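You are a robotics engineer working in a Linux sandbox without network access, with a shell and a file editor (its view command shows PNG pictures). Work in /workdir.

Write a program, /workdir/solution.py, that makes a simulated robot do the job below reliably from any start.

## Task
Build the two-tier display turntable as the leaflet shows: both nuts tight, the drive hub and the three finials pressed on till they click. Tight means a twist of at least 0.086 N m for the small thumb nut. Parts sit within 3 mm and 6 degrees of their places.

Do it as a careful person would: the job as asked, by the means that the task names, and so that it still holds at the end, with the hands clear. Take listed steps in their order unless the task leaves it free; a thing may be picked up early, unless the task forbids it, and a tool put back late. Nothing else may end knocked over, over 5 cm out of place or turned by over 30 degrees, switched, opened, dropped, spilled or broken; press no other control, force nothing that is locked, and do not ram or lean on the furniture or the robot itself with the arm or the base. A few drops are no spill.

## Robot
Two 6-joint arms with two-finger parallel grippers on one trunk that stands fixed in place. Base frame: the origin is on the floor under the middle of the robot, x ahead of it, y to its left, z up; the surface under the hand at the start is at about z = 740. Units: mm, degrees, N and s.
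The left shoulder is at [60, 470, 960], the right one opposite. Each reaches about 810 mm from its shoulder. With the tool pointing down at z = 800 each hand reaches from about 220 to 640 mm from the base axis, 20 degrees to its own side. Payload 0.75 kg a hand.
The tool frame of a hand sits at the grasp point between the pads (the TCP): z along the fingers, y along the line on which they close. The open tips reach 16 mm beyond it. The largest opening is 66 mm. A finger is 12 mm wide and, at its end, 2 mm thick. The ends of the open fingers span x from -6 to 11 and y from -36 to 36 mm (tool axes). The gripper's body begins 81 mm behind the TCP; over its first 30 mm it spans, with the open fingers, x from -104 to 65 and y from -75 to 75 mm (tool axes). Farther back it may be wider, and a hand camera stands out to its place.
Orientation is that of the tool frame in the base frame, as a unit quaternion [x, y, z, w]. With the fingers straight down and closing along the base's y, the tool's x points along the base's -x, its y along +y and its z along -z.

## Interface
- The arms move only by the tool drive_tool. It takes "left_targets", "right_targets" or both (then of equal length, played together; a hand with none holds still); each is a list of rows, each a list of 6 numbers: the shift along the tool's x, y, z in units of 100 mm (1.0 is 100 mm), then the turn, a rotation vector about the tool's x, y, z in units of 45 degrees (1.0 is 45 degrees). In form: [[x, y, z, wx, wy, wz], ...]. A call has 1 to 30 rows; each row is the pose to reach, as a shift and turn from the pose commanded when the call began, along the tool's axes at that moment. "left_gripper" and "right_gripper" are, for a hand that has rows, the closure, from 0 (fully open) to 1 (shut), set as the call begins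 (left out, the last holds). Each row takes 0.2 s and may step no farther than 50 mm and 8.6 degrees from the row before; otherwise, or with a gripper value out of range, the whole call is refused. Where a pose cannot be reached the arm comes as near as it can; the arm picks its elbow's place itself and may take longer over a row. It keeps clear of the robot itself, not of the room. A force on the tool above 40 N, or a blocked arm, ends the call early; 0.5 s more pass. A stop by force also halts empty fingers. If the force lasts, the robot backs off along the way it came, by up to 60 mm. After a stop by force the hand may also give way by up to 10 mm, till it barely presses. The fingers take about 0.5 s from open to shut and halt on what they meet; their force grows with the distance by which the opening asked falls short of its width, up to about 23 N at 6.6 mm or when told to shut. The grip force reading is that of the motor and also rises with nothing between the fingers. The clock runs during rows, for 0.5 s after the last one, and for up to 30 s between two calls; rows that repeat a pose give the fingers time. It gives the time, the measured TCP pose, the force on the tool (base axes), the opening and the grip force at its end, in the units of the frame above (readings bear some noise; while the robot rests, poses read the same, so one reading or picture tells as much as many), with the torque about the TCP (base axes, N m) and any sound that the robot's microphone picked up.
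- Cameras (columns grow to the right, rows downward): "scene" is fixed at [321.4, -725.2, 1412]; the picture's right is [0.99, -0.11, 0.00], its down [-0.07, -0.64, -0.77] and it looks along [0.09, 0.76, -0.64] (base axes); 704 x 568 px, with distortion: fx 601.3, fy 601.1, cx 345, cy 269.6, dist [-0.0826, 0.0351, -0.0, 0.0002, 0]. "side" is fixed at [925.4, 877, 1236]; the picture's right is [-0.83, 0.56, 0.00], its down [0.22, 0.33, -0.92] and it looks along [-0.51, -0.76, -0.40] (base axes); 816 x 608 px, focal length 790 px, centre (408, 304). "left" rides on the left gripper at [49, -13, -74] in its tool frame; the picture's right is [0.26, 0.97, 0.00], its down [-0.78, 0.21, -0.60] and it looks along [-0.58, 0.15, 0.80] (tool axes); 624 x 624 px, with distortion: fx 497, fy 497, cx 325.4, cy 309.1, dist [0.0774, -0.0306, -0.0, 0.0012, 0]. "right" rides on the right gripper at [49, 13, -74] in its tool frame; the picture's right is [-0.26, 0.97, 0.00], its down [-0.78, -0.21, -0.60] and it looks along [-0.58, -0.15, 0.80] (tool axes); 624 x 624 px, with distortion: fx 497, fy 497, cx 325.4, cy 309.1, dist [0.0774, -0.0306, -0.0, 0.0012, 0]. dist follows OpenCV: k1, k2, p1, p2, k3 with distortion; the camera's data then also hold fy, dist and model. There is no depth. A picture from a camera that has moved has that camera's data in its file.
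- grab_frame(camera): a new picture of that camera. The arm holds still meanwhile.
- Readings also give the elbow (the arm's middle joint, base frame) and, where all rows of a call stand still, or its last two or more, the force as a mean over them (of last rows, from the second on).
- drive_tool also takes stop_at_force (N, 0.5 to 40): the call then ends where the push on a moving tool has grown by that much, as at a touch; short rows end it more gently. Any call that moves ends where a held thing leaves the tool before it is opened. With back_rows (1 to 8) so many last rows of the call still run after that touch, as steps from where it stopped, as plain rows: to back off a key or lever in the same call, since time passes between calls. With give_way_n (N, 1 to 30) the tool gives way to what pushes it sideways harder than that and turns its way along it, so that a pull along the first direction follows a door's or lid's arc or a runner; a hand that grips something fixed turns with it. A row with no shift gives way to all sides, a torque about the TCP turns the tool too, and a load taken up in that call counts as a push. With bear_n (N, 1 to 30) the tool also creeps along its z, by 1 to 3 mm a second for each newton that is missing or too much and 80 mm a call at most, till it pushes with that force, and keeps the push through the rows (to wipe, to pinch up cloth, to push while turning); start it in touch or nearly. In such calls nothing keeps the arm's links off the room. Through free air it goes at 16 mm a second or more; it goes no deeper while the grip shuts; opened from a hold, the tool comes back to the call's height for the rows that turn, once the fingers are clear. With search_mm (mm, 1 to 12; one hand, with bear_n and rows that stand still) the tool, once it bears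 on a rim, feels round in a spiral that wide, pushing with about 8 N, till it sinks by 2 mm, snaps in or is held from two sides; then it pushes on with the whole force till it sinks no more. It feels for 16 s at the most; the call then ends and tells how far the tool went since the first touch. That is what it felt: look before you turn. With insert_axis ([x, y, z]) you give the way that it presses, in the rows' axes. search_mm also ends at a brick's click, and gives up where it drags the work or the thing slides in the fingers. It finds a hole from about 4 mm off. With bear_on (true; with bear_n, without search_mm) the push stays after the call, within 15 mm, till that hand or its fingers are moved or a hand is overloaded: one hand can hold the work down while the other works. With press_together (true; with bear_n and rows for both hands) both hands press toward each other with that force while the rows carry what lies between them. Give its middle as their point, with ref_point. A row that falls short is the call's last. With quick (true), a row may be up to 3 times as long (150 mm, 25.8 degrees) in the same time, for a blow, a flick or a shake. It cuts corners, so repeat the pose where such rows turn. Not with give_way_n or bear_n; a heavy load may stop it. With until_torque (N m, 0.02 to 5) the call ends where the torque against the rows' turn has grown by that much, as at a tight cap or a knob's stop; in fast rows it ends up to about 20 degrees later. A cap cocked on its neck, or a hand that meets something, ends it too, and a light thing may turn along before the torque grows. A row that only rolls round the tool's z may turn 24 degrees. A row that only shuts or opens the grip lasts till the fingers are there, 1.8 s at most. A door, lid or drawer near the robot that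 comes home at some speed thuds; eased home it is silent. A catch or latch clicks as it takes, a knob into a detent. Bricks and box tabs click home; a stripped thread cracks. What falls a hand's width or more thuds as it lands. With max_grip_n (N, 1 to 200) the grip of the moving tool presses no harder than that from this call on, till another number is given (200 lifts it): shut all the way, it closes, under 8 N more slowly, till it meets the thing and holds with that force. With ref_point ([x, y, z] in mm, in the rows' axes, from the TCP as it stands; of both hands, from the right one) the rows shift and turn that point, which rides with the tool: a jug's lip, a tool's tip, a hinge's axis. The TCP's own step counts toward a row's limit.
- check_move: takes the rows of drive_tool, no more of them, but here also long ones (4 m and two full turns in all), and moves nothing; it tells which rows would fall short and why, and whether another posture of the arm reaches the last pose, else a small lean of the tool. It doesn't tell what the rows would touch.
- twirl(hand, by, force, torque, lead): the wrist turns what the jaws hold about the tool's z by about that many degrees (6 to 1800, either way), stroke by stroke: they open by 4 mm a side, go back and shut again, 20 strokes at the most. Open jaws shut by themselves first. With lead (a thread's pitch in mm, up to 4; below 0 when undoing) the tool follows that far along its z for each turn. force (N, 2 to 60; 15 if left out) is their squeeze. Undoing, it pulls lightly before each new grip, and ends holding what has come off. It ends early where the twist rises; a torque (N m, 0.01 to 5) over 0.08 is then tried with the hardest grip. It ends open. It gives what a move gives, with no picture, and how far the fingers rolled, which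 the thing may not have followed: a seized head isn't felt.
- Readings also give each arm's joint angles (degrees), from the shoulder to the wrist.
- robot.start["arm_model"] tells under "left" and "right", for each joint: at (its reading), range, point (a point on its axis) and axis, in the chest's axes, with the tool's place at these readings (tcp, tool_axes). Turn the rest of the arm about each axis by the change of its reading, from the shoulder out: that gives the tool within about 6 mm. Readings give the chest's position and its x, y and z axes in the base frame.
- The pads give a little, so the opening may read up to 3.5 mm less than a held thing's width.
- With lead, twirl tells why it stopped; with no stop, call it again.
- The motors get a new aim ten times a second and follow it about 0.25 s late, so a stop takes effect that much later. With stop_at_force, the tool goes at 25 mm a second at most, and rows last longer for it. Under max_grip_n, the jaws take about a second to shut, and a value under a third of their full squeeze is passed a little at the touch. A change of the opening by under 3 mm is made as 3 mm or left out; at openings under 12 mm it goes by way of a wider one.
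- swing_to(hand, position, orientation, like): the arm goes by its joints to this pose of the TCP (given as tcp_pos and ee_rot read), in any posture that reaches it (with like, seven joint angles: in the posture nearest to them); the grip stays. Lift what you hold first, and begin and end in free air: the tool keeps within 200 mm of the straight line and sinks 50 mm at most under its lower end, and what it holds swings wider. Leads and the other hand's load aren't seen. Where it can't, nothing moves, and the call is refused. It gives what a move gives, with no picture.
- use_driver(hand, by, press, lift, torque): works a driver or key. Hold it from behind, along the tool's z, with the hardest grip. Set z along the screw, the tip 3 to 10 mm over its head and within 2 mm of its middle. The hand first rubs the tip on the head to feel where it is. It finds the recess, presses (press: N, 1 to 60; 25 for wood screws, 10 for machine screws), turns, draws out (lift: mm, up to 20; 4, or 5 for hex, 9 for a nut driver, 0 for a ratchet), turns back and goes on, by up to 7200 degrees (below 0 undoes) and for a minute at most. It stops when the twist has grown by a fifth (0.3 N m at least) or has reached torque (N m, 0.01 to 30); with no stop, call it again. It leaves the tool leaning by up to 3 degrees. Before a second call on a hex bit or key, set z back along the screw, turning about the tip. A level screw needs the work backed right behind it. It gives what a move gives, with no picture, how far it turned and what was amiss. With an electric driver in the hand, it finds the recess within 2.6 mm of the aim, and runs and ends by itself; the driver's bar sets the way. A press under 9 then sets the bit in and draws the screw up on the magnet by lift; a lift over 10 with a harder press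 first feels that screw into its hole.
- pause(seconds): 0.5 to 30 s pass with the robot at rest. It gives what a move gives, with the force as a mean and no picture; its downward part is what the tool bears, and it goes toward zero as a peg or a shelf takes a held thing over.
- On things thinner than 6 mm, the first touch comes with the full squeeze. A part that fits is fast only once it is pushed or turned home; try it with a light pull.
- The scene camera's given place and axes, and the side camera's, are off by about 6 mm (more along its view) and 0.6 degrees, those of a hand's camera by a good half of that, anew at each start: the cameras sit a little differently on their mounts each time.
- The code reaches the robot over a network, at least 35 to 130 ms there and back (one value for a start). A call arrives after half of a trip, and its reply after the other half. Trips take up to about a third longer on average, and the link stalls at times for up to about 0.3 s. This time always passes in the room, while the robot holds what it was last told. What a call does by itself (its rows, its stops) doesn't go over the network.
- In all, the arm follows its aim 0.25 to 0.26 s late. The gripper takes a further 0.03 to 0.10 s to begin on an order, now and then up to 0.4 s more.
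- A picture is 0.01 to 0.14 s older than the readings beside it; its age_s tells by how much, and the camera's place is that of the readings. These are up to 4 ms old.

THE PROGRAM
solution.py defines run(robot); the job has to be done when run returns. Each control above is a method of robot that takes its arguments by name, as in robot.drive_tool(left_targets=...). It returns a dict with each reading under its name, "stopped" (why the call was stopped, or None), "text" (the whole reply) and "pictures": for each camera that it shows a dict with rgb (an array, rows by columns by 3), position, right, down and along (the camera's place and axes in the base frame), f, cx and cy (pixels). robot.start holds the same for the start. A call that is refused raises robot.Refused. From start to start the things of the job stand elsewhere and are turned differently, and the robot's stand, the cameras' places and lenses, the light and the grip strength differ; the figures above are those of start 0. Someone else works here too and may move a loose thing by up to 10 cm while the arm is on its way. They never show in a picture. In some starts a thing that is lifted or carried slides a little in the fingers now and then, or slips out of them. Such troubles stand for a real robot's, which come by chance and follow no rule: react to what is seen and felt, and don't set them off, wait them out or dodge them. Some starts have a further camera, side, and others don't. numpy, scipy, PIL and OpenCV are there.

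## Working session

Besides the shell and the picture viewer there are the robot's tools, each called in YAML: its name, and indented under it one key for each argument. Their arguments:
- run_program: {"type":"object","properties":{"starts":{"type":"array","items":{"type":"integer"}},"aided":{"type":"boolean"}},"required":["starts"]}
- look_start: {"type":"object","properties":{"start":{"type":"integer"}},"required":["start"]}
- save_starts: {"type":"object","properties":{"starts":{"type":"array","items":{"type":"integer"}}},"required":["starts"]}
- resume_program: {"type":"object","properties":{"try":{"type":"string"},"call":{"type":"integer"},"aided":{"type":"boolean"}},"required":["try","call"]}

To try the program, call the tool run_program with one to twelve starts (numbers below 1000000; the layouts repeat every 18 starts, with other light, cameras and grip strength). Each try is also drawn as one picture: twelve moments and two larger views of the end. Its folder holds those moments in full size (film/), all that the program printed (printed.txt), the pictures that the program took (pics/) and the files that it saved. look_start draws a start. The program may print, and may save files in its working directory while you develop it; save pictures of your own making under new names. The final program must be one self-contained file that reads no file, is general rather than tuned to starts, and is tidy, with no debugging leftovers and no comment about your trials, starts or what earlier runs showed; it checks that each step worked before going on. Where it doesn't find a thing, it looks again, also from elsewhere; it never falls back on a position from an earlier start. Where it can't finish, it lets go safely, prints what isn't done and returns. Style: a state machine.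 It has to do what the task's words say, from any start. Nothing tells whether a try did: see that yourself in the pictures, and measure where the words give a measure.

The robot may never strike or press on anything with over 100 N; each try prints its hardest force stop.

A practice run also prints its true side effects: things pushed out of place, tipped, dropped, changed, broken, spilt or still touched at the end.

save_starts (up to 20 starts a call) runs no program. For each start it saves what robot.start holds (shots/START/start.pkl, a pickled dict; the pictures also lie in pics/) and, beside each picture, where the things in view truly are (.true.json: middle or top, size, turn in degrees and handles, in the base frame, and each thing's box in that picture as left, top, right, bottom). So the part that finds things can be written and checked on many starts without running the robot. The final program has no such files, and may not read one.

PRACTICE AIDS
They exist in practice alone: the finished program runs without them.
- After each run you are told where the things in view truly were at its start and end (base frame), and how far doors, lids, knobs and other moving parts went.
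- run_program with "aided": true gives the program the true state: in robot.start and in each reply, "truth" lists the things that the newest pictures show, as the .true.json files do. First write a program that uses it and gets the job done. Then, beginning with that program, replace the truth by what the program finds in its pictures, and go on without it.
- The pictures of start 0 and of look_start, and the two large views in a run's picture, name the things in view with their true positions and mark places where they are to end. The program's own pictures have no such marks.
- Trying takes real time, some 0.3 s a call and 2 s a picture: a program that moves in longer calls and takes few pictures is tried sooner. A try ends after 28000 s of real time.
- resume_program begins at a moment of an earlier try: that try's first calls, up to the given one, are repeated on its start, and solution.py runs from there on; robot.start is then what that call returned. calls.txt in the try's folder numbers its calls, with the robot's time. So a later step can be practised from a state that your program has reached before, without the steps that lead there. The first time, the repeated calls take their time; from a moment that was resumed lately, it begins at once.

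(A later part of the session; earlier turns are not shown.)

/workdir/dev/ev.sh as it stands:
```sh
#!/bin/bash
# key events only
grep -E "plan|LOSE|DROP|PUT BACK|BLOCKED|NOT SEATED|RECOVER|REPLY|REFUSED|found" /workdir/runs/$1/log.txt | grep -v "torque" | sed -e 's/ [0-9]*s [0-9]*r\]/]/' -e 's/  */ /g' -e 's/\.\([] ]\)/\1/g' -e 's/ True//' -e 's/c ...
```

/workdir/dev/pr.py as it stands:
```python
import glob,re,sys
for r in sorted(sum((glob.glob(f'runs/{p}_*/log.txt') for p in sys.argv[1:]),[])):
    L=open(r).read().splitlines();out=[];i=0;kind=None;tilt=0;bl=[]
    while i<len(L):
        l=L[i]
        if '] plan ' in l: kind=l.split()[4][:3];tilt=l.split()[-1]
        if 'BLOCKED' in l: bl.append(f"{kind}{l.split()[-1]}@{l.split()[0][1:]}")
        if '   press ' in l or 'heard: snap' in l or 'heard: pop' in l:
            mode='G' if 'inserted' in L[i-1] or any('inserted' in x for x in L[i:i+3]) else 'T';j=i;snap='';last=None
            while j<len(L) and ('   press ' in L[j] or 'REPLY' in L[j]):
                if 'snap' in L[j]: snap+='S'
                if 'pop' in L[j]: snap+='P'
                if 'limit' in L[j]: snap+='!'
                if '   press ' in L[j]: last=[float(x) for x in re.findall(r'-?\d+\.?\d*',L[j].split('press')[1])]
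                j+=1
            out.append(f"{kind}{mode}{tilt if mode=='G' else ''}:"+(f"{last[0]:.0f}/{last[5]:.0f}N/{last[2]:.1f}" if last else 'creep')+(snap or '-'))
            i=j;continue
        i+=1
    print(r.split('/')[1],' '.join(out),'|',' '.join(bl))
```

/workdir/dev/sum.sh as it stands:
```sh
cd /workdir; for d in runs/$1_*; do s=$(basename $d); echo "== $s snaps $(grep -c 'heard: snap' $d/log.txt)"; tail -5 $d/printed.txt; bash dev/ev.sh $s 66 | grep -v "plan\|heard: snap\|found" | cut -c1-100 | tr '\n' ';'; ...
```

```bash
cd /workdir; rm -rf bak/src_051; cp -r src bak/src_051; bash dev/sum.sh 051 | cut -c1-300 | grep -v "Not done\|^Done\|^$"
```

```text
== 051_start69 snaps 4
== 051_start70 snaps 4
[164] LOSE nut [481 52 755];[874] REPLY drive_tool stopped in row 1 (left hand): the held thing left the tool; the commanded pos;[874] RECOVER;[876] LOSE platter [533 520 797];
== 051_start71 snaps 4
[580] LOSE bracket [335 450 767];
== 051_start72 snaps 5
A pressed part has popped loose, and is pressed again.
[356] BLOCKED 8.3;[378] BLOCKED 10.2;[552] BLOCKED 8.5;[571] BLOCKED 8.2;[752] PUT BACK 0;[1227] REPLY swing_to None ['heard: pop'];
== 051_start73 snaps 4
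[86] REPLY drive_tool stopped in row 1 (left hand): the held thing left the tool; the commanded pose;[86] RECOVER;[88] LOSE motor [313 13 803];[616] LOSE bracket [348 251 767];[722] BLOCKED 16.2;[1045] BLOCKED 13.5;
== 051_start74 snaps 4
[75] LOSE finial [562 77 758];
== 051_start75 snaps 4
[122] REPLY drive_tool stopped in row 4 (left hand): the held thing left the tool; the commanded pos;[122] RECOVER;[124] LOSE motor [379 180 832];[162] BLOCKED 11.6;[561] BLOCKED 6.0;[654] BLOCKED 7.1;
== 051_start82 snaps 0
051_start69 hubG35:20/21N/0.3S finG5:20/28N/0.7- finT:24/27N/1.4S finT:creepS finG5:20/23N/1.3- finT:16/24N/0.4S | 
051_start70 hubG30:20/21N/0.3- hubT:16/18N/0.4S finG40:16/19N/1.0S finT:creepS finT:creepS | 
051_start71 hubG20:20/21N/0.2- hubT:16/21N/1.1S finT:creepS finG40:13/17N/0.2S finG45:16/21N/0.9- finT:16/20N/0.4S | 
051_start72 hubG5:16/18N/0.3S finG40:10/14N/1.0S finG25:20/22N/0.7SP finT:20/18N/1.3S finT:24/31N/0.2- finG5:20/23N/1.3- finT:20/30N/1.5S | nut8.3@356 nut10.2@378 hub8.5@552 hub8.2@571
051_start73 hubG5:20/22N/0.3- hubT:20/24N/0.2S finG45:16/20N/0.5S finG30:10/12N/0.3S finG35:24/25N/1.2S | rol16.2@722 tie13.5@1045
051_start74 hubG15:20/22N/0.7S finT:creepS finG5:16/21N/0.6- finT:30/32N/1.3- finT:20/21N/0.8S finG40:6/10N/1.0S | 
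051_start75 hubG5:13/19N/0.6S finG40:16/21N/1.2S finG5:20/22N/0.3S finT:creepS | mot11.6@162 bra6.0@561 bra7.1@654
051_start82  | 
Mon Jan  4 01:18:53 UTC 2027
```

```bash
cd /workdir && ls && ls runs | tail -20 && bash dev/ev.sh 051_start82 | tail -60
```

```text
bak
dev
final.py
pics
runs
shots
solution.py
src
start0
046_start61
047_start54
047_start62
047_start63
047_start64
047_start65
047_start66
047_start67
047_start68
048_start64
049_start64
050_start64
051_start69
051_start70
051_start71
051_start72
051_start73
051_start74
051_start75
051_start82
[91] plan motor [315 31 771] right to [494 -25 764] 0.9 2.1 tilt 15
[123] plan nut [370 -13 759] right to [464 -25 783] 0.3 0.3 tilt 10
[294] found nut [614 -61 758] [-0 0 -4]
[301] found nut [614 -61 758] [ 0 -0 -3]
[308] found nut [614 -60 758] [ 0 -0 1]
[315] found nut [614 -61 758] [ 0 -0 0]
```

```bash
cd /workdir && wc -l src/*.py && cat src/k_plan.py
```

```text
   109 src/a_geom.py
   150 src/b_shape.py
   283 src/c_view.py
   284 src/d_parts.py
    72 src/devlog.py
    73 src/e_chain.py
   273 src/f_arm.py
   183 src/g_world.py
   193 src/h_find.py
   178 src/i_spot.py
   283 src/j_scene.py
   220 src/k_plan.py
   101 src/l_work.py
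   472 src/m_job.py
  2874 total
from j_scene import *  # dev

# ---------------------------------------------------------------------------
# Planning: which part goes where, by which arm, and whether it is set down on the way
# ---------------------------------------------------------------------------

HOVER, STEEPEST, RELAY_COST, CLEARING_COST = 42.0, 52.0, 9.0, 12.0
FOREARM_POINTS = np.array([(x, y, -42) for x in range(100, 290, 20) for y in (-20, 0, 20)])


class Transfer:
    """One pick and place: the part, the arm, the grasp, the tool's pose at the pick, and the slot."""

    def __init__(self, thing, arm, grasp, tool, slot):
        self.thing, self.arm, self.grasp, self.tool, self.slot = thing, arm, grasp, tool, slot
        self.origin = Slot(thing.kind, None, thing.pose, 13 * (thing.kind in SEATS), False)
        self.held, self.goal, self.tries = None, None, 0

    @property
    def target(self):
        """The tool's pose when the held part has reached its goal."""
        return self.goal @ inv(self.held)

    @property
    def point(self):
        """Where the held part is, in the tool's frame."""
        return self.held[:3, 3]

    @property
    def holding(self):
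        return self.held is not None and abs(self.arm.width + 1 - self.grasp.width) < 2.5


def tilt_of(poses):
    return np.degrees(np.arccos(np.clip(-poses[..., 2, 2], -1, 1)))


def posture_costs(arm, tools, widths, spare, heights, least_gap=0.4):
    """How awkward it is for an arm to work at each of some tool poses, opening by spare there; inf where it can't."""
    costs, tilt = np.full(len(tools), np.inf), tilt_of(tools)
    wrist = tools[:, :3, 3] - WRIST_TO_TCP * tools[:, :3, 2] - arm.shoulder
    index = np.flatnonzero((tilt < STEEPEST) & (np.linalg.norm(wrist, axis=1) < UPPER_ARM + FOREARM + 15))
    if not len(index):
        return costs
    q = arm.joints(tools[index])
    room = np.minimum(np.minimum(q - JOINT_LOW, JOINT_HIGH - q).min(1), arm.room(shift(z=30) @ tools[index]))
    costs[index] = np.where(room > 0, (tilt[index] / 20)**2 + 6 * ramp(q[:, 2], 62, 31)**3 + 5 * ramp(room, 10, 0)**2
                            + (q[:, 3] / 60)**2 + (q[:, 5] / 170)**2, np.inf)
    costs[index[heights.gap(arm.frames(arm.inverse(tools[index]))[2], FOREARM_POINTS, 12) < 0]] = np.inf
    for width in np.unique(widths):
        index = np.flatnonzero(np.isfinite(costs) & (widths == width))
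        if len(index):
            gap = np.minimum.reduce([heights.hand_gap(tools[index] @ shift(z=-back), width + more)
                                     for back, more in ((0, 0), (0, spare), (12, spare), (25, spare))])
            roomy = heights.hand_gap(tools[index], width + spare + 4, 2) > 0
            costs[index] += np.where(gap > least_gap, 2 * ramp(gap, 3, 0.4) + 3 * ~roomy + 4 * (gap < 0), np.inf)
    return costs


def widest_opening(heights, tool, width):
    """How far the fingers can open around a part."""
    poses = np.array([tool @ shift(z=-back) for back in (0, 10, 20)])
    for spare in (14, 11, 8):
        if heights.hand_gap(poses, width + spare, 1).min() > 0.3:
            return min(width + spare, FULL_OPENING)
    return width + 6


def best_goal(arm, move, held, heights):
    """Of the poses in which a held part fills its slot, the one that suits the arm best, or None."""
    goals = move.slot.pose @ move.thing.kind.symmetries
    tools = goals @ inv(held)
    costs = posture_costs(arm, tools, move.grasp.width, 4, heights, -2.5)
    costs += np.abs(arm.joints(tools) - arm.q).max(1) / 200
    return goals[costs.argmin()] if np.isfinite(costs.min()) else None


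def stance(arms, point, tip, rolls, opening, heights):
    """The arm and the tool's pose, as upright as can be, with which a point of the tool works at a point."""
    options = []
    for arm in arms:
        frame = shift(*point) @ rz(heading(point - arm.shoulder))
        tools = np.array([frame @ ry(-tilt) @ TOOL_DOWN @ rz(roll) @ shift(*-tip)
                          for tilt in range(0, 50, 2) for roll in rolls])
        costs = posture_costs(arm, tools, opening, 0, heights, -2.5) + 0.1 * tilt_of(tools)
        options.append((costs.min(), arm, tools[costs.argmin()]))
    return min(options, key=lambda option: option[0])[1:]


class Planner:
    """Chooses the next transfer. A table holds a cost for each arm and grasp."""

    def __init__(self, scene, arms):
        self.scene, self.arms = scene, arms

    def table(self, kind, pose, heights):
        """The table for holding a part at a pose in the best way, and the tool's poses for it."""
        holds = np.array([grasp.pose for grasp in kind.grasps])
        tools = pose @ kind.symmetries[:, None] @ holds
        widths = np.tile([grasp.width for grasp in kind.grasps], len(tools))
        costs = np.array([posture_costs(arm, tools.reshape(-1, 4, 4), widths, 6, heights) for arm in self.arms])
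        costs = costs.reshape(len(self.arms), *tools.shape[:2])
        for arm, failed in self.scene.failures:
            apart = inv(failed) @ tools
            near = np.linalg.norm(apart[..., :3, 3], axis=-1) < 25
            alike = 1 + 2 * (np.abs(apart[..., 1, 1]) > 0.9) + 3 * (apart[..., 2, 2] > 0.98)
            costs[self.arms.index(arm)] += near * alike
        return (costs.min(1) + [0.7 * grasp.cost for grasp in kind.grasps],
                tools[costs.argmin(1), np.arange(len(holds))])

    def pick_cost(self, thing, heights):
        return self.table(thing.kind, thing.pose, heights)[0].min()

    def transfer(self, thing, options):
        """The cheapest transfer of a part, from pairs of a table and a slot; None if none can be done."""
        pick, tools = self.table(thing.kind, thing.pose, self.scene.heights(thing))
        place, slot = min(options, key=lambda option: (pick + option[0]).min(), default=(np.inf, None))
        if np.isinf((pick + place).min()):
            return None
        a, g = np.unravel_index((pick + place).argmin(), pick.shape)
        log('plan', thing.kind.name, thing.centre.round(), self.arms[a].side, 'to', slot.pose[:3, 3].round(), slot.final,  # dev
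            'costs', round(pick[a, g], 1), round(place[a, g], 1), 'tilt', round(tilt_of(tools[a, g])))  # dev
        return Transfer(thing, self.arms[a], thing.kind.grasps[g], tools[a, g], slot)

    def perches(self, heights):
        """Points between two like fixtures on which the tier can lie."""
        disc = np.array([(*polar(r, angle), 0) for r in range(0, 72, 7) for angle in range(0, 360, 6)])
        points = [np.r_[(a.centre + b.centre)[:2] / 2, 2 * a.centre[2] - a.bottom] for kind in (HOLDER, CRADLE)
                  for a, b in combinations(self.scene.all(kind), 2) if norm(a.centre - b.centre) < 125]
        return [point for point in points if heights.under(point + disc, 3).max() < point[2] + 3]

    def spots(self, radius, inset, heights, avoid):
        """Free points of the mat: some that both arms reach, and some that suit one of them."""
        spots, chosen = heights.free_spots(radius), []
        spots = spots[(self.scene.ground.inset(spots) > inset) & (np.linalg.norm(spots - avoid[:2], axis=1) > 170)]
        far = np.array([np.linalg.norm(spots - arm.shoulder[:2], axis=1) for arm in self.arms])
        for rating in (far.max(0),) * 4 + tuple(np.abs(far - 470) + 0.3 * far[::-1]) * 2:
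            if len(spots) and np.isfinite(rating.min()):
                chosen.append(np.r_[spots[rating.argmin()], heights.floor])
                rating[np.linalg.norm(spots - chosen[-1][:2], axis=1) < 45] = np.inf
        return chosen

    def relay_slots(self, thing, rests, heights, avoid):
        """Slots in which a part can be set down to be taken anew."""
        kind, slots = thing.kind, []
        for rest in rests:
            rest, upright = shift(*-apply(rest, kind.shape.centre)[:2]) @ rest, rest[2, 2] > 0.99
            radius = np.linalg.norm(apply(rest, kind.shape.corners)[:, :2], axis=1).max()
            points = self.spots(radius + 12, 25 if upright else 60, heights, avoid)
            points += self.perches(heights) if kind is TIER else []
            slots += [Slot(kind, None, shift(*point) @ rz(yaw) @ rest, 0, False) for point in points
                      for yaw in range(0, max(kind.period, 1) if upright else 360, 20 if upright else 30)]
        return slots

    def relay(self, thing, place, heights, direct=(), avoid=np.zeros(3)):
        """The first transfer toward a place, with up to two stops, or a direct one if that is cheaper."""
        kind = thing.kind
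        slots = [slot for slot in self.scene.empty_seats(kind, thing) if norm((slot.pose[:3, 3] - avoid)[:2]) > 170]
        for rests in ([], kind.rests[:1], kind.rests[1:])[not slots:]:
            slots += self.relay_slots(thing, rests, heights, avoid)
            tables = [self.table(kind, slot.pose, heights)[0] for slot in slots]
            best = place
            for _ in range(2):
                onward = [table + (table + best).min() + RELAY_COST for table in tables]
                best = np.min([place, *onward], axis=0)
            move = self.transfer(thing, [*direct, *zip(onward, slots)])
            if move:
                return move
        return None

    def set_aside(self, thing, avoid=np.zeros(3)):
        """A transfer to a spot where a part can wait for its turn."""
        future = self.scene.ahead(thing.kind)
        heights = future.heights(thing)
        place = self.table(thing.kind, future.open_slots(thing.kind)[0].pose, heights)[0]
        return self.relay(thing, place, heights, avoid=avoid)

    def make_way(self, thing):
        """A transfer of another part that stands in the way of the hand, where that is worth while."""
        cost = self.pick_cost(thing, self.scene.heights(thing))
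        near = sorted((other for other in self.scene.loose(*PARTS) if other is not thing),
                      key=lambda other: norm(other.centre - thing.centre) - other.kind.shape.radius)[:4]
        groups = [group for count in (1, 2, 3) for group in combinations(near, count) if cost > CLEARING_COST * count]
        costs = [self.pick_cost(thing, self.scene.heights(thing, *group)) + CLEARING_COST * len(group)
                 for group in groups]
        blockers = dict.fromkeys(other for k in np.argsort(costs) if costs[k] < cost for other in groups[k])
        return next(filter(None, (self.set_aside(other, thing.centre) for other in blockers)), None)

    def look_ahead(self, kind):
        """A transfer that saves a part of a later step from being shut in behind the build, or None."""
        loose = self.scene.loose(*PARTS)
        for thing in self.scene.loose(*PARTS[PARTS.index(kind) + 1:]):
            if thing.assessed is not thing.pose:
                now, later = (self.pick_cost(thing, scene.heights(thing, *loose))
                              for scene in (self.scene, self.scene.ahead(thing.kind)))
                move = later > now + 6 and (self.make_way(thing) or self.set_aside(thing))
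                if move:
                    return move
                thing.assessed = None if later > now + 6 else thing.pose
        return None

    def advance(self, things, slots):
        """The next transfer for some like parts and their open slots, or None. Hard slots come first."""
        kind, heights = things[0].kind, [self.scene.heights(thing) for thing in things]
        picks = [self.table(kind, thing.pose, around)[0] for thing, around in zip(things, heights)]
        around = heights[0] if len(things) == 1 else self.scene.heights()
        places = [self.table(kind, slot.pose, around)[0] for slot in slots]
        direct = np.array([[(pick + place).min() for place in places] for pick in picks])
        least = np.array([[pick.min() + place.min() + RELAY_COST for place in places] for pick in picks])
        pairs = list(zip(*linear_sum_assignment(np.minimum(np.minimum(direct, least + 5), 1e3))))
        easy = [pair for pair in pairs if direct[pair] < least[pair] + 3]
        pairs.sort(key=lambda pair: (picks[pair[0]].min() > CLEARING_COST,
                                     -places[pair[1]].min() if pair in easy else least[pair]))
        for i, j in pairs:
            options = [(places[j], slots[j])]
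            move = self.make_way(things[i]) or (self.transfer(things[i], options) if (i, j) in easy else
                                                self.relay(things[i], places[j], heights[i], options))
            if move:
                return move
        return None
```

```bash
cd /workdir && cat src/m_job.py
```

```text
from l_work import *  # dev

# ---------------------------------------------------------------------------
# The job, as a state machine
# ---------------------------------------------------------------------------

PATIENCE = 24
# Torques on a nut in N m, and the strokes of one grip that tighten it, as an angle and the torque that ends them.
SNUG, TIGHT, FIRM = 0.055, 0.092, 0.145
TIGHTEN = [(28, TIGHT), (28, FIRM), (28, FIRM)]
NUT_GRIP, PITCH = np.array([0.8, 0.0, 13.5]), 0.7
# For pressing a part: the height of a point on its axis, how far from that the finger tips stay, and their opening.
PRESSES = {HUB: (14.64, 0.0, 0), FINIAL: (10.0, 8.45, 6)}
GRIP_PRESS, TIP_PRESS = 20, 31
# Parts that can be knocked out of their slots until another kind of part covers them.
COVERS = {MOTOR: NUT, HUB: PLATTER, BRACKET: PLATTER, ROLLER: PLATTER, PILLAR: TIER, TIER: FINIAL, FINIAL: None}


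def press_way(slot):
    """Which way to press. On a finial it leans toward the middle of the tier, so that the platter does not tip."""
    inward = unit((slot.parent.pose - slot.pose)[:3, 3] * [1, 1, 0])
    return 0.1 * (slot.kind is FINIAL) * inward - UP


class Job(Workplace):
    """Each state is a method that returns the next state, or None at the end."""

    def __init__(self, robot):
        super().__init__(robot)
        self.views, self.doubted, self.move, self.thing, self.hint = [], [], None, None, None
        self.planner = Planner(self.scene, self.arms)
        self.progress, self.fruitless, self.searched, self.unsure = 0, 0, False, False

    @property
    def clicks(self):
        """How many parts were heard to click home, less those heard to pop loose."""
        return sum(arm.clicks for arm in self.arms)

    def survey(self):
        """Looks over the table, and finds where each camera sits from the fingers."""
        for arm in self.arms:
            self.park(arm)
        for arm in self.arms:
            views = list(self.sweep_table(arm, shift(*polar(4 * self.fruitless, 25 * self.fruitless))))
            mounts = sorted((fit_fingers(arm, view) for view in views), key=lambda found: -found[1])
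            change = np.median([to_twist(mount @ inv(arm.listed_mount)) for mount, _ in mounts[:5]], axis=0)
            arm.mount = arm.finger_mount = to_pose(change) @ arm.listed_mount
            self.views += [arm.register(view) for view in views]
        return self.calibrate

    def calibrate(self):
        """Finds the errors of the arms from views of the base and the upper tier."""
        found = [find_large(self.views, kind) for kind in (BASE, TIER)]
        if not all(found):
            return self.choose
        base, tier = landmarks = [Thing(kind, fit.pose) for kind, (_, fit) in zip((BASE, TIER), found)]
        for arm in self.arms[::-1]:
            self.views += self.circle_landmarks(arm, landmarks)
        for reach in (90, 12):
            sightings = sight_landmarks(self.views, landmarks, reach)
            for arm in self.arms:
                arm.balance = mat_balance([sighting for sighting in sightings if sighting[0].arm is arm])
            adjust(self.arms, landmarks, sightings)
            for view in self.views:
                view.arm.register(view)
        base.slot = Slot(BASE, None, base.pose, 0)
        self.scene.things, self.scene.ground = [base, tier], Ground(base.pose)
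        return self.take_stock

    def take_stock(self):
        self.scene.scan(self.views, self.views, True)
        self.views = []
        return self.choose

    def choose(self):
        """Takes up the first step of the leaflet that is not done."""
        checkpoint(self)  # dev
        progress = sum(bool(thing.slot) + thing.fast for thing in self.scene.things)
        self.fruitless = 0 if progress > self.progress else self.fruitless + 1
        self.move, self.progress = None, max(progress, self.progress)
        if not self.fruitless:
            self.scene.failures.clear()
        if self.fruitless > PATIENCE:
            return self.finish
        if not self.scene.things:
            self.fruitless += PATIENCE // 3
            return self.survey
        if any([arm.has_heard('pop') for arm in self.arms]):
            print('A pressed part has popped loose, and is pressed again.')
            self.unsure = True
            for thing in self.scene.placed(FINIAL if self.scene.placed(PLATTER) else HUB):
                thing.fast = False
        if self.unsure:
            return self.inspect
        if self.doubted:
            return self.check
        self.thing = next((thing for thing in self.scene.things if thing.vague), None)
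        if self.thing:
            return self.examine
        if self.scene.missing() and not self.searched:
            return self.search
        for kind, *_ in STEPS:
            if kind in self.skip: continue  # dev
            self.thing = next((thing for thing in self.scene.placed(kind) if not thing.fast), None)
            if self.thing:
                return self.screw if kind is NUT else self.press
            slots, loose = self.scene.open_slots(kind), self.scene.loose(kind)
            if slots and not loose:
                self.fruitless += PATIENCE // 2
                return self.search
            if slots:
                self.move = self.planner.look_ahead(kind) or self.planner.advance(loose, slots)
                if self.move is None:
                    log('NO PLAN', kind.name)  # dev
                    self.fruitless += PATIENCE // 4
                    self.thing = loose[self.fruitless % len(loose)]
                    return self.examine
                return self.preview if kind in (HUB, PLATTER, TIER) and self.move.slot.final else self.approach
        return self.finish
    skip = ()  # dev

    def lose(self, thing):
        """Takes a part as missing, to be looked for near where it last was."""
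        log('LOSE', thing.kind.name, thing.centre.round())  # dev
        self.scene.forget(thing)
        self.doubted = [other for other in self.doubted if other in self.scene.things]
        self.hint, self.searched = thing.centre, False
        self.unsure |= thing.slot is not None

    def search(self):
        """Looks for the missing parts."""
        for series in self.search_rounds(self.hint):
            views = []
            for view in series:
                views.append(view)
                self.scene.scan([view], views, False)
                if not self.scene.missing():
                    break
            if self.scene.missing() and views:
                self.scene.scan(views, views, True)
            if not self.scene.missing():
                break
        self.hint, self.searched = None, True
        return self.choose

    def examine(self):
        """Looks closely, from several sides, at a part that lies oddly, showed faintly, or could not be taken."""
        thing, self.thing.vague = self.thing, False
        views = list(self.views_of(thing, False))
        if thing.kind in (PLATTER, TIER):
            seen = any([self.scene.relocate(view, thing) for view in views])
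        else:
            seen = self.scene.study(views, thing)
        if not seen:
            self.scene.phantoms.append(thing.centre)
            self.lose(thing)
        return self.choose

    def preview(self):
        """Looks at a slot from where the hand will be, as the part in the hand will hide it."""
        move, parent = self.move, self.move.slot.parent
        goal = best_goal(move.arm, move, inv(move.grasp.pose), self.scene.heights(move.thing))
        if goal is not None:
            self.travel(move.arm, shift(z=move.slot.entry + 20) @ goal @ move.grasp.pose, FULL_OPENING)
            view = move.arm.look()
            self.scene.anchor(view, parent)
            if parent.kind is not PLATTER:
                self.scene.verify(view, parent)
        return self.approach

    def approach(self):
        """Hovers over the part and comes down to it, looking whether it still lies as planned."""
        move, arm, thing = self.move, self.move.arm, self.move.thing
        opening = widest_opening(self.scene.heights(thing), move.tool, move.grasp.width)
        self.travel(arm, move.tool @ shift(z=-HOVER), opening)
        along = move.tool[:3, 2]
        above = min(apply(move.tool, TIP) @ along - (apply(thing.pose, thing.kind.shape.corners) @ along).min() + 5, 24)
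        for stops in ((HOVER - 10, above), ()):
            expected = thing.pose
            seen = self.scene.relocate(arm.look(), thing)
            distance, angle = thing.kind.miss(thing.pose, expected)
            if not seen:
                self.scene.phantoms.append(thing.centre)
                self.scene.failures.append((arm, move.tool))
                self.lose(thing)
            if not seen or distance > 5 or angle > 8:
                arm.step(move.tool @ shift(z=-HOVER))
                return self.choose
            move.tool, move.origin.offset = thing.pose @ inv(expected) @ move.tool, thing.pose
            if stops or distance > 1.2:
                arm.approach(move.tool, TIP, along, stops or (above,), 1.2)
        return self.grip

    def grip(self):
        """Shuts the fingers on the part and draws it out of where it lies."""
        move, arm, thing = self.move, self.move.arm, self.move.thing
        along = move.tool[:3, 2]
        if all(arm.creep(move.tool, TIP, along, 8) > 2.5 for _ in range(2)):
            return self.drop_grasp
        log('grip at', np.round(arm.error(move.tool, TIP, along), 2))  # dev
        arm.jaws(0)
        log('gripped', arm.width, move.grasp.width)  # dev
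        move.held = shift(y=-apply(inv(arm.pose) @ move.tool, TIP)[1]) @ inv(arm.pose) @ thing.pose
        if not move.holding:
            return self.drop_grasp
        arm.payload = thing.kind.mass
        if thing.kind in SEATS and arm.creep(shift(z=14) @ arm.pose, move.point, UP, 3.5, 7.5) > 4:
            return self.drop_grasp
        arm.shift_by(25 * UP)
        return self.carry

    def drop_grasp(self):
        """Gives up a grasp that does not work, leaving the part where it lies."""
        log('DROP GRASP')  # dev
        self.scene.failures.append((self.move.arm, self.move.tool))
        self.move.thing.vague = True
        return self.withdraw

    def withdraw(self):
        """Opens the fingers and draws them back."""
        arm, move = self.active, self.move
        arm.payload = 0.0
        if move:
            move.held = None
            arm.relax()
            arm.jaws(widest_opening(self.scene.heights(move.thing), arm.pose, move.grasp.width))
        arm.shift_by(-arm.pose[:3, 2] * HOVER)
        return self.choose

    def carry(self):
        """Takes the held part to above its slot, or back where it came from if it won't go there."""
        move, arm, thing = self.move, self.move.arm, self.move.thing
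        heights = self.scene.heights(thing)
        move.goal = best_goal(arm, move, move.held, heights) if move.tries < 4 else None
        if move.goal is None and move.slot is not move.origin:
            log('PUT BACK', move.tries)  # dev
            move.slot, move.tries = move.origin, 0
            self.scene.failures.append((arm, move.tool))
            return self.carry
        if move.goal is None:
            thing.pose = shift(*(move.slot.pose - arm.pose @ move.held)[:2, 3]) @ arm.pose @ move.held
            move.goal = shift(z=self.scene.floor - thing.bottom) @ thing.pose
            move.slot.offset = move.goal
        self.travel(arm, shift(z=move.slot.entry + 16) @ move.target, carried=move)
        return self.aim

    def aim(self):
        """Looks at the held part and its slot, and lines them up."""
        move, arm, thing = self.move, self.move.arm, self.move.thing
        for stops in ((11, 5), (2,)):
            view, expected = arm.look(), move.held
            fit = fit_held(view, thing.kind, view.tool @ expected)
            if not move.holding:
                return self.recover
            if fit.score > 0.3:
                move.held = inv(view.tool) @ thing.kind.nearest(fit.pose, view.tool @ expected)
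            log('held', round(fit.score, 2), to_twist(move.held @ inv(expected)))  # dev
            thing.pose = view.tool @ move.held
            adrift = self.scene.anchor(view, move.slot.parent, thing) is False
            if adrift and move.slot.final and not self.scene.failures:
                move.tries, self.unsure = 4, True
                return self.carry
            move.goal = thing.kind.nearest(move.slot.pose, move.goal)
            cramped = move.slot.final and arm.room(shift(z=move.slot.entry) @ move.target) < -1
            if cramped or thing.kind.miss(move.held, expected)[1] > 6:
                move.tries += 0.5
                return self.carry
            tolerance = 0.7 if stops == (2,) and move.slot.entry else 2.5
            arm.approach(self.dithered(), move.point, -UP, move.slot.entry + np.array(stops), tolerance)
        return self.insert

    def dithered(self):
        """The target of the move; after the second try, a little to one side of it."""
        tries = self.move.tries
        return shift(*polar(0.9 * (tries >= 2), 100 * self.fruitless + 180 * tries)) @ self.move.target

    def insert(self):
        """Lowers the part into its slot, and lifts it again where it is held up."""
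        move, arm, kind = self.move, self.move.arm, self.move.thing.kind
        rest, force = 4.5 * (kind is NUT and move.slot.final) - 0.8, 7.5 if move.slot.final else 2.5
        left = rest + arm.creep(shift(z=rest) @ self.dithered(), move.point, -UP, 3.5, force)
        log('inserted', np.round(arm.error(move.target, move.point, -UP), 2))  # dev
        entered = left < move.slot.entry - 3
        if entered and kind in PRESSES:
            move.thing.fast = arm.press(move.target, move.point, press_way(move.slot), GRIP_PRESS)
            return self.release
        if left < move.slot.leeway or not move.slot.entry or move.tries >= (2 if entered else 5):
            return self.release
        log('BLOCKED', round(left, 1))  # dev
        show(arm.look(), [(kind.shape, arm.pose @ move.held)], 'blocked')  # dev
        move.tries += 1
        arm.creep(shift(z=move.slot.entry + 2) @ move.target, move.point, UP, 4, 7.5)
        arm.step(shift(z=move.slot.entry + 16) @ move.target)
        return self.aim if move.tries < 4 else self.carry

    def release(self):
        """Lets go of the part."""
        move, thing = self.move, self.move.thing
        thing.pose = move.arm.pose @ move.held
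        if move.slot.final:
            thing.slot, thing.pose = move.slot, shift(*(move.slot.pose - thing.pose)[:2, 3]) @ thing.pose
            self.doubted.append(thing)
            self.unsure |= thing.kind in (ROLLER, PILLAR, FINIAL) and not self.scene.open_slots(thing.kind)
        self.withdraw()
        return self.check if move.slot.final else self.choose

    def check(self):
        """Looks closely whether a part is in its slot. One that stands proud of it counts as loose again."""
        thing, seen = self.doubted[-1], None
        large = thing.kind in (PLATTER, TIER)
        for view in self.views_of(thing, self.move and not large):
            self.scene.anchor(view, thing.slot.parent, thing)
            expected = thing.pose
            if self.scene.gauge(view, thing, thing.slot) or large and self.scene.relocate(view, thing):
                if self.scene.seat(thing, thing.slot):
                    self.doubted.pop()
                    return self.choose
                seen, thing.pose = thing.pose, expected
        log('NOT SEATED', seen is not None)  # dev
        if seen is None or thing.kind in STANDS_PROUD or self.scene.bears(thing):
            self.lose(thing)
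        else:
            thing.pose, thing.slot, thing.fast = seen, None, False
            self.doubted = [other for other in self.doubted if other.slot]
        return self.choose

    def inspect(self):
        """Looks over the build from several sides: it may have been pushed, or parts knocked out of it."""
        scene, self.unsure = self.scene, False
        roots = scene.placed(BASE) + scene.placed(PLATTER)
        unseen = [thing for kind, cover in COVERS.items() if not scene.placed(cover) for thing in scene.placed(kind)]
        for view in self.look_around(np.mean([thing.centre for thing in unseen + roots], axis=0), 230, 3):
            if all([scene.anchor(view, root) for root in roots]):
                unseen = [thing for thing in unseen if not scene.verify(view, thing)]
                if not unseen:
                    break
        self.doubted += [thing for thing in unseen if thing not in self.doubted]
        return self.choose

    def views_of(self, thing, from_here):
        if from_here:
            yield self.active.look()
        yield from self.look_around(thing.centre, 130 + 1.2 * thing.kind.shape.radius, 3)

    def screw(self):
        """Runs a nut down its stud until it is seated and has withstood the twist in three more grips.

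        Pads that slip roll off the nut sideways, so the hand grips anew when it has strayed. A hand that has to
        lean climbs off the nut unless it keeps to short strokes in which the pads lie flat on it.
        """
        nut, stalls = self.thing, 0
        for roll, swing in ((-150, 300), (-25, 70)):
            arm, tool = stance(self.arms, nut.centre, NUT_GRIP, [roll], 24, self.scene.heights(nut))
            if tilt_of(tool) < 11:
                break
        self.travel(arm, tool @ shift(z=-HOVER), 26)
        for grips in range(6000 // swing):
            if grips % 3 == 0:
                view = arm.look()
                if not self.scene.anchor(view, nut.slot.parent, nut):
                    self.unsure = True
                    break
                if not grips:
                    self.scene.verify(view, nut)
            height = max(nut.pose[2, 3] - nut.slot.pose[2, 3], 0)
            nut.pose = shift(z=height) @ nut.slot.pose
            tool = shift(*(nut.centre - apply(tool, NUT_GRIP))) @ tool
            if not grips:
                arm.approach(tool, NUT_GRIP, tool[:3, 2], (HOVER - 10, 14), 1.2)
            arm.settle(tool, NUT_GRIP, 1.0)
            arm.jaws(0)
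            if arm.width < 10:
                self.lose(nut)
                break
            start, gripped = arm.q[5], arm.pose
            stalled = [arm.twist(*stroke) for stroke in (TIGHTEN if stalls else [(swing, SNUG)])
                       if arm.error(gripped, NUT_GRIP, UP)[1] < 2]
            stalls = stalls + 1 if any(stalled) else 0
            nut.pose = shift(z=-PITCH * abs(arm.q[5] - start) / 360) @ nut.pose
            log('stroke', grips, round(height, 2), stalls > 0, stalls, arm.width, round(abs(arm.q[5] - start)), ''.join('-S'[s] for s in stalled), arm.reply[arm.side + '_grip_force'])  # dev
            arm.jaws(24)
            if stalls == 4:
                return self.check_nut
            arm.roll(roll)
        return self.withdraw

    def check_nut(self):
        """Looks whether a nut that withstands the twist is down on the motor's ear."""
        nut, heights = self.thing, []
        self.withdraw()
        for view in self.views_of(nut, True):
            self.scene.anchor(view, nut.slot.parent, nut)
            if self.scene.gauge(view, nut, nut.slot):
                heights.append(nut.pose[2, 3] - nut.slot.pose[2, 3])
            if heights and min(heights) < 1.5:
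                nut.pose, nut.fast = nut.slot.pose, True
                break
        return self.choose

    def press(self):
        """Presses a part home with the finger tips.

        One that is down and does not yield is home already if a click was heard that no other part accounts for.
        """
        thing = self.thing
        height, reach, opening = PRESSES[thing.kind]
        tip, heights = TIP + reach * UP, self.scene.heights(thing)
        arm, tool = stance(self.arms, apply(thing.pose, height * UP), tip, [-90, 90], opening, heights)
        self.travel(arm, shift(z=30) @ tool, opening)
        view = arm.look()
        self.scene.anchor(view, thing.slot.parent, thing)
        if not self.scene.verify(view, thing):
            self.doubted.append(thing)
            return self.choose
        tool = shift(*(apply(thing.pose, height * UP) - apply(tool, tip))) @ tool
        arm.approach(tool, tip, -UP, (20, 9, 3), 0.7)
        arm.creep(shift(z=-1.5) @ tool, tip, -UP, 3)
        down = (thing.pose - thing.slot.pose)[2, 3] < 0.8 and self.fruitless > 0
        spare_click = self.clicks > sum(other.fast for other in self.scene.things if other.kind in PRESSES)
        thing.fast = arm.press(tool, tip, press_way(thing.slot), TIP_PRESS) or down and spare_click
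        self.unsure = not thing.fast
        arm.relax()
        arm.shift_by(30 * UP)
        self.doubted.append(thing)
        return self.choose

    def recover(self):
        """Goes on after a move was cut short or a part was lost."""
        arm, move = self.active, self.move
        log('RECOVER')  # dev
        self.fruitless, self.unsure = self.fruitless + 1, True
        if self.fruitless > 1.5 * PATIENCE:
            return self.report
        if arm is None:
            return self.choose
        arm.relax()
        if move is None or move.held is None:
            return self.drop_grasp if move else self.withdraw
        arm.jaws(0)
        move.thing.pose = arm.pose @ move.held
        if not move.holding:
            self.lose(move.thing)
            return self.withdraw
        if norm((move.thing.pose - move.origin.pose)[:3, 3]) < 8 or move.slot is move.origin and move.tries >= 2:
            return self.drop_grasp
        move.tries += 1
        arm.shift_by(15 * UP)
        return self.carry

    def finish(self):
        """Takes the hands clear of the work."""
        if self.active:
            self.park(self.active)
        return self.report

    def report(self):
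        left = {kind: kind.count - sum(thing.fast for thing in self.scene.all(kind)) for kind, *_ in STEPS}
        for kind in filter(left.get, left):
            print(f'Not done: {left[kind]} of {kind.count} {kind.name} parts are not in place and fast.')
        if not any(left.values()):
            print(f'Done: all parts are in place, both nuts withstood {TIGHT} N m, and {self.clicks} parts clicked.')


def run(robot):
    job = Job(robot)
    state = job.survey
    while state:
        try:
            state = state()
        except (Stopped, robot.Refused, ValueError, cv2.error) as trouble:
            print(f'{state.__name__} was cut short: {trouble}')
            state = job.recover
```

```bash
cd /workdir && ls runs/051_start82 runs/051_start82/ck; cat runs/051_start82/printed.txt | tail -5; tail -60 runs/051_start82/log.txt; cat dev/t.py; cat src/devlog.py; cat dev/full.py; cat dev/head.py
```

```text
runs/051_start82:
calls.txt
ck
dbg
dumps.pkl
film
film.png
log.txt
pics
printed.txt
solution.py
trace.txt
views

runs/051_start82/ck:
0063.pkl
0091.pkl
0123.pkl
0161.pkl
0288.pkl
0294.pkl
0301.pkl
0308.pkl
0315.pkl
Not done: 4 of 4 roller parts are not in place and fast.
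Not done: 1 of 1 platter parts are not in place and fast.
Not done: 3 of 3 pillar parts are not in place and fast.
Not done: 1 of 1 tier parts are not in place and fast.
Not done: 3 of 3 finial parts are not in place and fast.
[140 230s 354r]    step 21.7 [22.01  0.96]
[142 232s 356r]    step 15.7 [15.45  0.46]
[143 232s 357r] held 0.94 [-0.08 -0.02  0.18  0.09 -0.11 -0.02]
[143 232s 357r] anchor base 0.76 497 [-0.15 -0.01  0.37  0.07  0.01  0.02]
[144 233s 358r]    step 12.7 [11.92  1.7 ]
[146 235s 360r]    again [12.27  0.77]
[147 236s 361r]    again [12.34  0.41]
[149 237s 363r]    creep 0.0 [6.97 0.28]
[150 238s 365r]    creep 0 [6.65 0.57]
[151 239s 366r]    creep 2.5 [6.58 0.87]
[152 240s 367r]    creep 5.0 [5.86 1.17]
[153 240s 369r]    creep 7.5 [1.45 0.41]
[154 241s 370r]    creep 5.0 [1.45 0.36]
[155 242s 372r]    creep 7.5 [1.32 0.24]
[155 242s 372r] inserted [5.02 0.24]
[161 247s 379r] anchor base 0.77 783 [0.22 0.13 0.45 0.02 0.05 0.02]
[161 247s 379r] gauge nut 0.61 113 [-0.42 -0.42  5.48] [-0.83  0.24 -0.  ]
[163 254s 385r] anchor base 0.73 455 [-0.34 -0.35  0.11  0.11 -0.12 -0.08]
[163 254s 385r] gauge nut 0.54 106 [-0.14 -0.06  4.84] [-0.85  0.08  0.  ]
[164 255s 385r]    step 32.0 [32.4   0.31]
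[165 256s 386r]    step 14 [12.4   1.32]
[167 257s 387r]    again [15.95  0.96]
[176 275s 412r] stroke 0 4.84 False 0 13.9 300 - 30.3
[185 299s 444r] stroke 1 4.25 False 0 14.3 300 - 29.6
[195 319s 473r] stroke 2 3.67 False 0 13.9 299 - 30.1
[198 325s 480r] anchor base 0.76 378 [-0.44 -0.37  0.49  0.14 -0.17 -0.26]
[202 336s 502r] stroke 3 3.09 False 0 14.3 299 - 30.0
[214 362s 536r] stroke 4 2.51 False 0 13.9 300 - 29.5
[221 382s 566r] stroke 5 1.93 False 0 13.9 300 - 30.7
[224 388s 573r] anchor base 0.76 371 [-0.28 -0.37  0.38  0.06 -0.18  0.15]
[228 403s 620r] stroke 6 1.34 False 0 13.9 299 - 30.2
[235 417s 640r] REPLY drive_tool stopped in row 8 (right hand): the torque grew by the amount asked; the commanded pose is now the measured one ['stopped in row 8 (right hand): the torque grew by the amount asked; the commanded pose is now the measured one']
[236 417s 641r] stroke 7 0.76 True 1 14.6 67 S 30.2
[242 425s 658r] REPLY drive_tool stopped in row 3 (right hand): the torque grew by the amount asked; the commanded pose is now the measured one ['stopped in row 3 (right hand): the torque grew by the amount asked; the commanded pose is now the measured one']
[245 428s 668r] REPLY drive_tool stopped in row 3 (right hand): the torque grew by the amount asked; the commanded pose is now the measured one ['stopped in row 3 (right hand): the torque grew by the amount asked; the commanded pose is now the measured one']
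[248 430s 681r] REPLY drive_tool stopped in row 3 (right hand): the torque grew by the amount asked; the commanded pose is now the measured one ['stopped in row 3 (right hand): the torque grew by the amount asked; the commanded pose is now the measured one']
[249 431s 684r] stroke 8 0.63 True 2 14.3 10 SSS 30.6
[252 434s 688r] anchor base 0.76 358 [ 0.13 -0.31  0.35  0.04 -0.2   0.01]
[257 439s 696r] REPLY drive_tool stopped in row 2 (right hand): the torque grew by the amount asked; the commanded pose is now the measured one ['stopped in row 2 (right hand): the torque grew by the amount asked; the commanded pose is now the measured one']
[260 442s 704r] REPLY drive_tool stopped in row 3 (right hand): the torque grew by the amount asked; the commanded pose is now the measured one ['stopped in row 3 (right hand): the torque grew by the amount asked; the commanded pose is now the measured one']
[263 446s 713r] stroke 9 0.61 True 3 14.6 38 SS- 29.7
[275 459s 733r] REPLY drive_tool stopped in row 3 (right hand): the torque grew by the amount asked; the commanded pose is now the measured one ['stopped in row 3 (right hand): the torque grew by the amount asked; the commanded pose is now the measured one']
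[278 461s 738r] REPLY drive_tool stopped in row 3 (right hand): the torque grew by the amount asked; the commanded pose is now the measured one ['stopped in row 3 (right hand): the torque grew by the amount asked; the commanded pose is now the measured one']
[281 467s 750r] stroke 10 0.54 True 4 14.6 39 SS- 30.1
[286 471s 755r] anchor base 0.73 463 [-0.36 -0.04  0.11 -0.06 -0.15  0.13]
[286 471s 755r] gauge nut 0.59 109 [-0.06 -0.53  1.61] [-1.32  0.82 -0.  ]
[288 473s 758r] anchor base 0.72 856 [ 0.06  0.33  0.18  0.01 -0.13 -0.02]
[288 473s 758r] gauge nut 0.62 99 [-0.27 -0.32  0.82] [-1.19  0.73 -0.  ]
[288 473s 764r] NO PLAN nut
[294 494s 787r] study nut [614. -61. 758.] [614. -60. 763.] [('nut', 0.46, 0), ('nut', 0.46, 0), ('nut', 0.46, 0), ('nut', 0.46, 0), ('nut', 0.4, 4), ('nut', 0.39, 4)]
[294 494s 787r] found nut  [614. -61. 758.] [-0.  0. -4.]
[294 494s 793r] NO PLAN nut
[301 520s 817r] study nut [614. -61. 758.] [614. -60. 762.] [('nut', 0.45, 0), ('nut', 0.45, 0), ('nut', 0.45, 0), ('nut', 0.44, 0), ('nut', 0.39, 4), ('nut', 0.38, 4)]
[301 520s 817r] found nut  [614. -61. 758.] [ 0. -0. -3.]
[301 520s 823r] NO PLAN nut
[308 546s 845r] study nut [614. -61. 758.] [615. -59. 761.] [('nut', 0.55, 0), ('nut', 0.55, 0), ('nut', 0.55, 0), ('nut', 0.54, 0), ('nut', 0.49, 4), ('nut', 0.49, 4)]
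[308 546s 845r] found nut  [614. -60. 758.] [ 0. -0.  1.]
[308 546s 851r] NO PLAN nut
[315 572s 872r] study nut [614. -60. 758.] [614. -59. 762.] [('nut', 0.55, 0), ('nut', 0.55, 0), ('nut', 0.55, 0), ('nut', 0.55, 0), ('nut', 0.49, 4), ('nut', 0.48, 4)]
[315 572s 872r] found nut  [614. -61. 758.] [ 0. -0.  0.]
import sys;sys.path.insert(0,'/workdir/src');sys.path.insert(0,'/workdir/dev')
import pickle,glob,time,json
from m_job import *
import devlog
from mont import mont
from d import pk,draw,top
class Fake:
    Refused=RuntimeError
    def __init__(s,n=1): s.start=pk(f'/workdir/shots/{n}/start.pkl')
def lview(f,arms=None):
    j=pk(f);p=j['picture'];p['rgb']=cv2.imdecode(p['jpg'],1)[:,:,::-1]
    if arms: a=arms[j['side']=='right']
    else:
        a=Arm(Fake(),j['side']);a.offsets,a.mount,a.drift,a.footing=j['offsets'],j['mount'],j.get('drift',a.drift),j.get('footing',a.footing)
    if not arms: a.balance=j.get('balance',a.balance)
    a.width=j['width'];v=a.view(p);v.number=int(f[-8:-4]);return v
def crop(v,P,half,things=(),sc=400,gam=0.75,text=None):
    c=v.project(np.array(P,float));r=max(half*v.f/np.linalg.norm(P-v.pose[:3,3]),6)
    im=cv2.resize(draw(v,list(things),sc/2/int(r),(*c,r),gam=gam),(sc,sc),interpolation=cv2.INTER_AREA)
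    if text: cv2.putText(im,text,(3,14),0,0.45,(0,0,0),3);cv2.putText(im,text,(3,14),0,0.45,(0,255,255),1)
    return im
def load(run,n=None):
    job=devlog.restore(sorted(glob.glob(f'runs/{run}/ck/*.pkl'))[0] if n is None else f'runs/{run}/ck/{n:04d}.pkl');job.views=[lview(f,job.arms) for f in sorted(glob.glob(f'runs/{run}/views/*.pkl'))[:28]];return job
def truth(start):
    out={}
    for f in glob.glob(f'shots/{start%18}/pics/*true.json'):
        j=json.load(open(f))
        for t in j if isinstance(j,list) else j['things']: out[(t['name'],*t['centre'])]=t
    return list(out.values())
import pickle,os,time
import numpy as np
np.set_printoptions(suppress=True,linewidth=200,precision=2)
S=dict(robot=None,n=0,loud=True,calls=0,t0=time.time(),now=0)
def log(*a):
    line=' '.join(str(x) for x in a)
    if S['robot'] is None:
        if S['loud']: print(line)
        return
    with open('log.txt','a') as f: f.write(f"[{S['calls']} {S['now']:.0f}s {time.time()-S['t0']:.0f}r] {line}\n")
def keep(view,picture):
    if S['robot'] is None: return
    os.makedirs('views',exist_ok=True)
    import cv2
    p={k:v for k,v in picture.items() if k!='rgb'};p['jpg']=cv2.imencode('.jpg',picture['rgb'][:,:,::-1],[1,97,cv2.IMWRITE_JPEG_SAMPLING_FACTOR,cv2.IMWRITE_JPEG_SAMPLING_FACTOR_444])[1]
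    a=view.arm;view.number=S['calls']
    pickle.dump(dict(picture=p,side=a.side,width=a.width,offsets=a.offsets,mount=a.mount,drift=a.drift,footing=a.footing,balance=view.balance),open(f"views/{S['calls']:04d}.pkl",'wb'))
STD=('stops so far','t:','left_','right_','chest ','left joints','right joints')
def trace(arm):
    if S['robot'] is None: return
    r=arm.reply
    with open('trace.txt','a') as f: f.write(f"[{S['calls']} {r['t']:.1f}] {arm.side[0]} p{arm.pose[:3,3].round(1)} q{arm.q.round(2)} lag{(arm.q-arm.aim).round(2)} w{arm.width} F{r[arm.side+'_contact_force']} T{r[arm.side+'_wrist_torque']}\n")
class Spy:
    def __init__(s,robot,calls=0):
        s.r=robot;s.start=robot.start;s.Refused=robot.Refused;S['robot']=s;S['calls']=calls;S['t0']=time.time()
    def __getattr__(s,name):
        if name.startswith('__'): raise AttributeError(name)
        f=getattr(s.r,name)
        def g(**k):
            try: o=f(**k)
            except s.Refused as e:
                log('REFUSED',name,str(e)[:300]);raise
            S['calls']+=1;S['now']=o.get('t',S['now'])
            extra=[l for l in o['text'].splitlines() if not l.startswith(STD)] if name!='grab_frame' else []
            if extra or o.get('stopped'): log('REPLY',name,o.get('stopped'),extra)
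            return o
        return g
    def __reduce__(s): return (type(None),())
def checkpoint(job):
    if S['robot'] is None: return
    os.makedirs('ck',exist_ok=True)
    import io
    from d_parts import Kind
    from c_view import View
    class P(pickle.Pickler):
        def persistent_id(s,o):
            if isinstance(o,Kind): return 'kind:'+o.name
            if isinstance(o,View): return 'view'
            if isinstance(o,Spy): return 'robot'
    with open(f"ck/{S['calls']:04d}.pkl",'wb') as f: P(f).dump(job)
def restore(path,robot=None):
    import d_parts
    class U(pickle.Unpickler):
        def persistent_load(s,p):
            return getattr(d_parts,p[5:].upper()) if p.startswith('kind:') else robot if p=='robot' else None
    return U(open(path,'rb')).load()

def show(view,bodies,label,half=45):
    if S['robot'] is None: return
    import cv2
    from a_geom import apply
    os.makedirs('dbg',exist_ok=True)
    im=(255*(np.clip(view.rgb,0,255)/255)**0.75).astype(np.uint8)[:,:,::-1].copy()
    for k,(s,p) in enumerate(bodies):
        e=view.edges(s,p,[b for b in bodies if b[1] is not p])
        for u in view.project(apply(p,e.points)): cv2.circle(im,(int(u[0]*16),int(u[1]*16)),14,[(0,0,255),(0,255,0),(255,0,255),(255,255,0)][min(k,3)],-1,cv2.LINE_AA,4)
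    t=f"{S['calls']} {label}"
    cv2.putText(im,t,(3,18),0,0.6,(0,0,0),4);cv2.putText(im,t,(3,18),0,0.6,(0,255,255),1)
    cv2.imwrite(f"dbg/{S['calls']:04d}_{label.split()[0]}.jpg",im)
def dump(name,view,*a):
    if S['robot'] is None: return
    with open('dumps.pkl','ab') as f: pickle.dump((name,view.number,*a),f)
import sys;sys.path.insert(0,'/workdir/dev')
from head import *
def run(robot):
    job=Job(devlog.Spy(robot))
    drive(job,job.survey)
import os,sys,traceback
os.environ['OMP_NUM_THREADS']=os.environ['OPENBLAS_NUM_THREADS']='1'
sys.path.insert(0,'/workdir/src')
import devlog,m_job
from m_job import *
def resume(robot,run,n):
    spy=devlog.Spy(robot,n);job=devlog.restore(f'/workdir/runs/{run}/ck/{n:04d}.pkl',spy);return job
def drive(job,state,until=None):
    Refused=job.arms[0].robot.Refused
    while state and not (until and until(state)):
        try: state=state()
        except (Stopped,Refused,ValueError,cv2.error) as e:
            if not isinstance(e,Stopped): print(traceback.format_exc());devlog.log('RECOVER EXC',repr(e)[:200])
            state=job.recover
    return state
```

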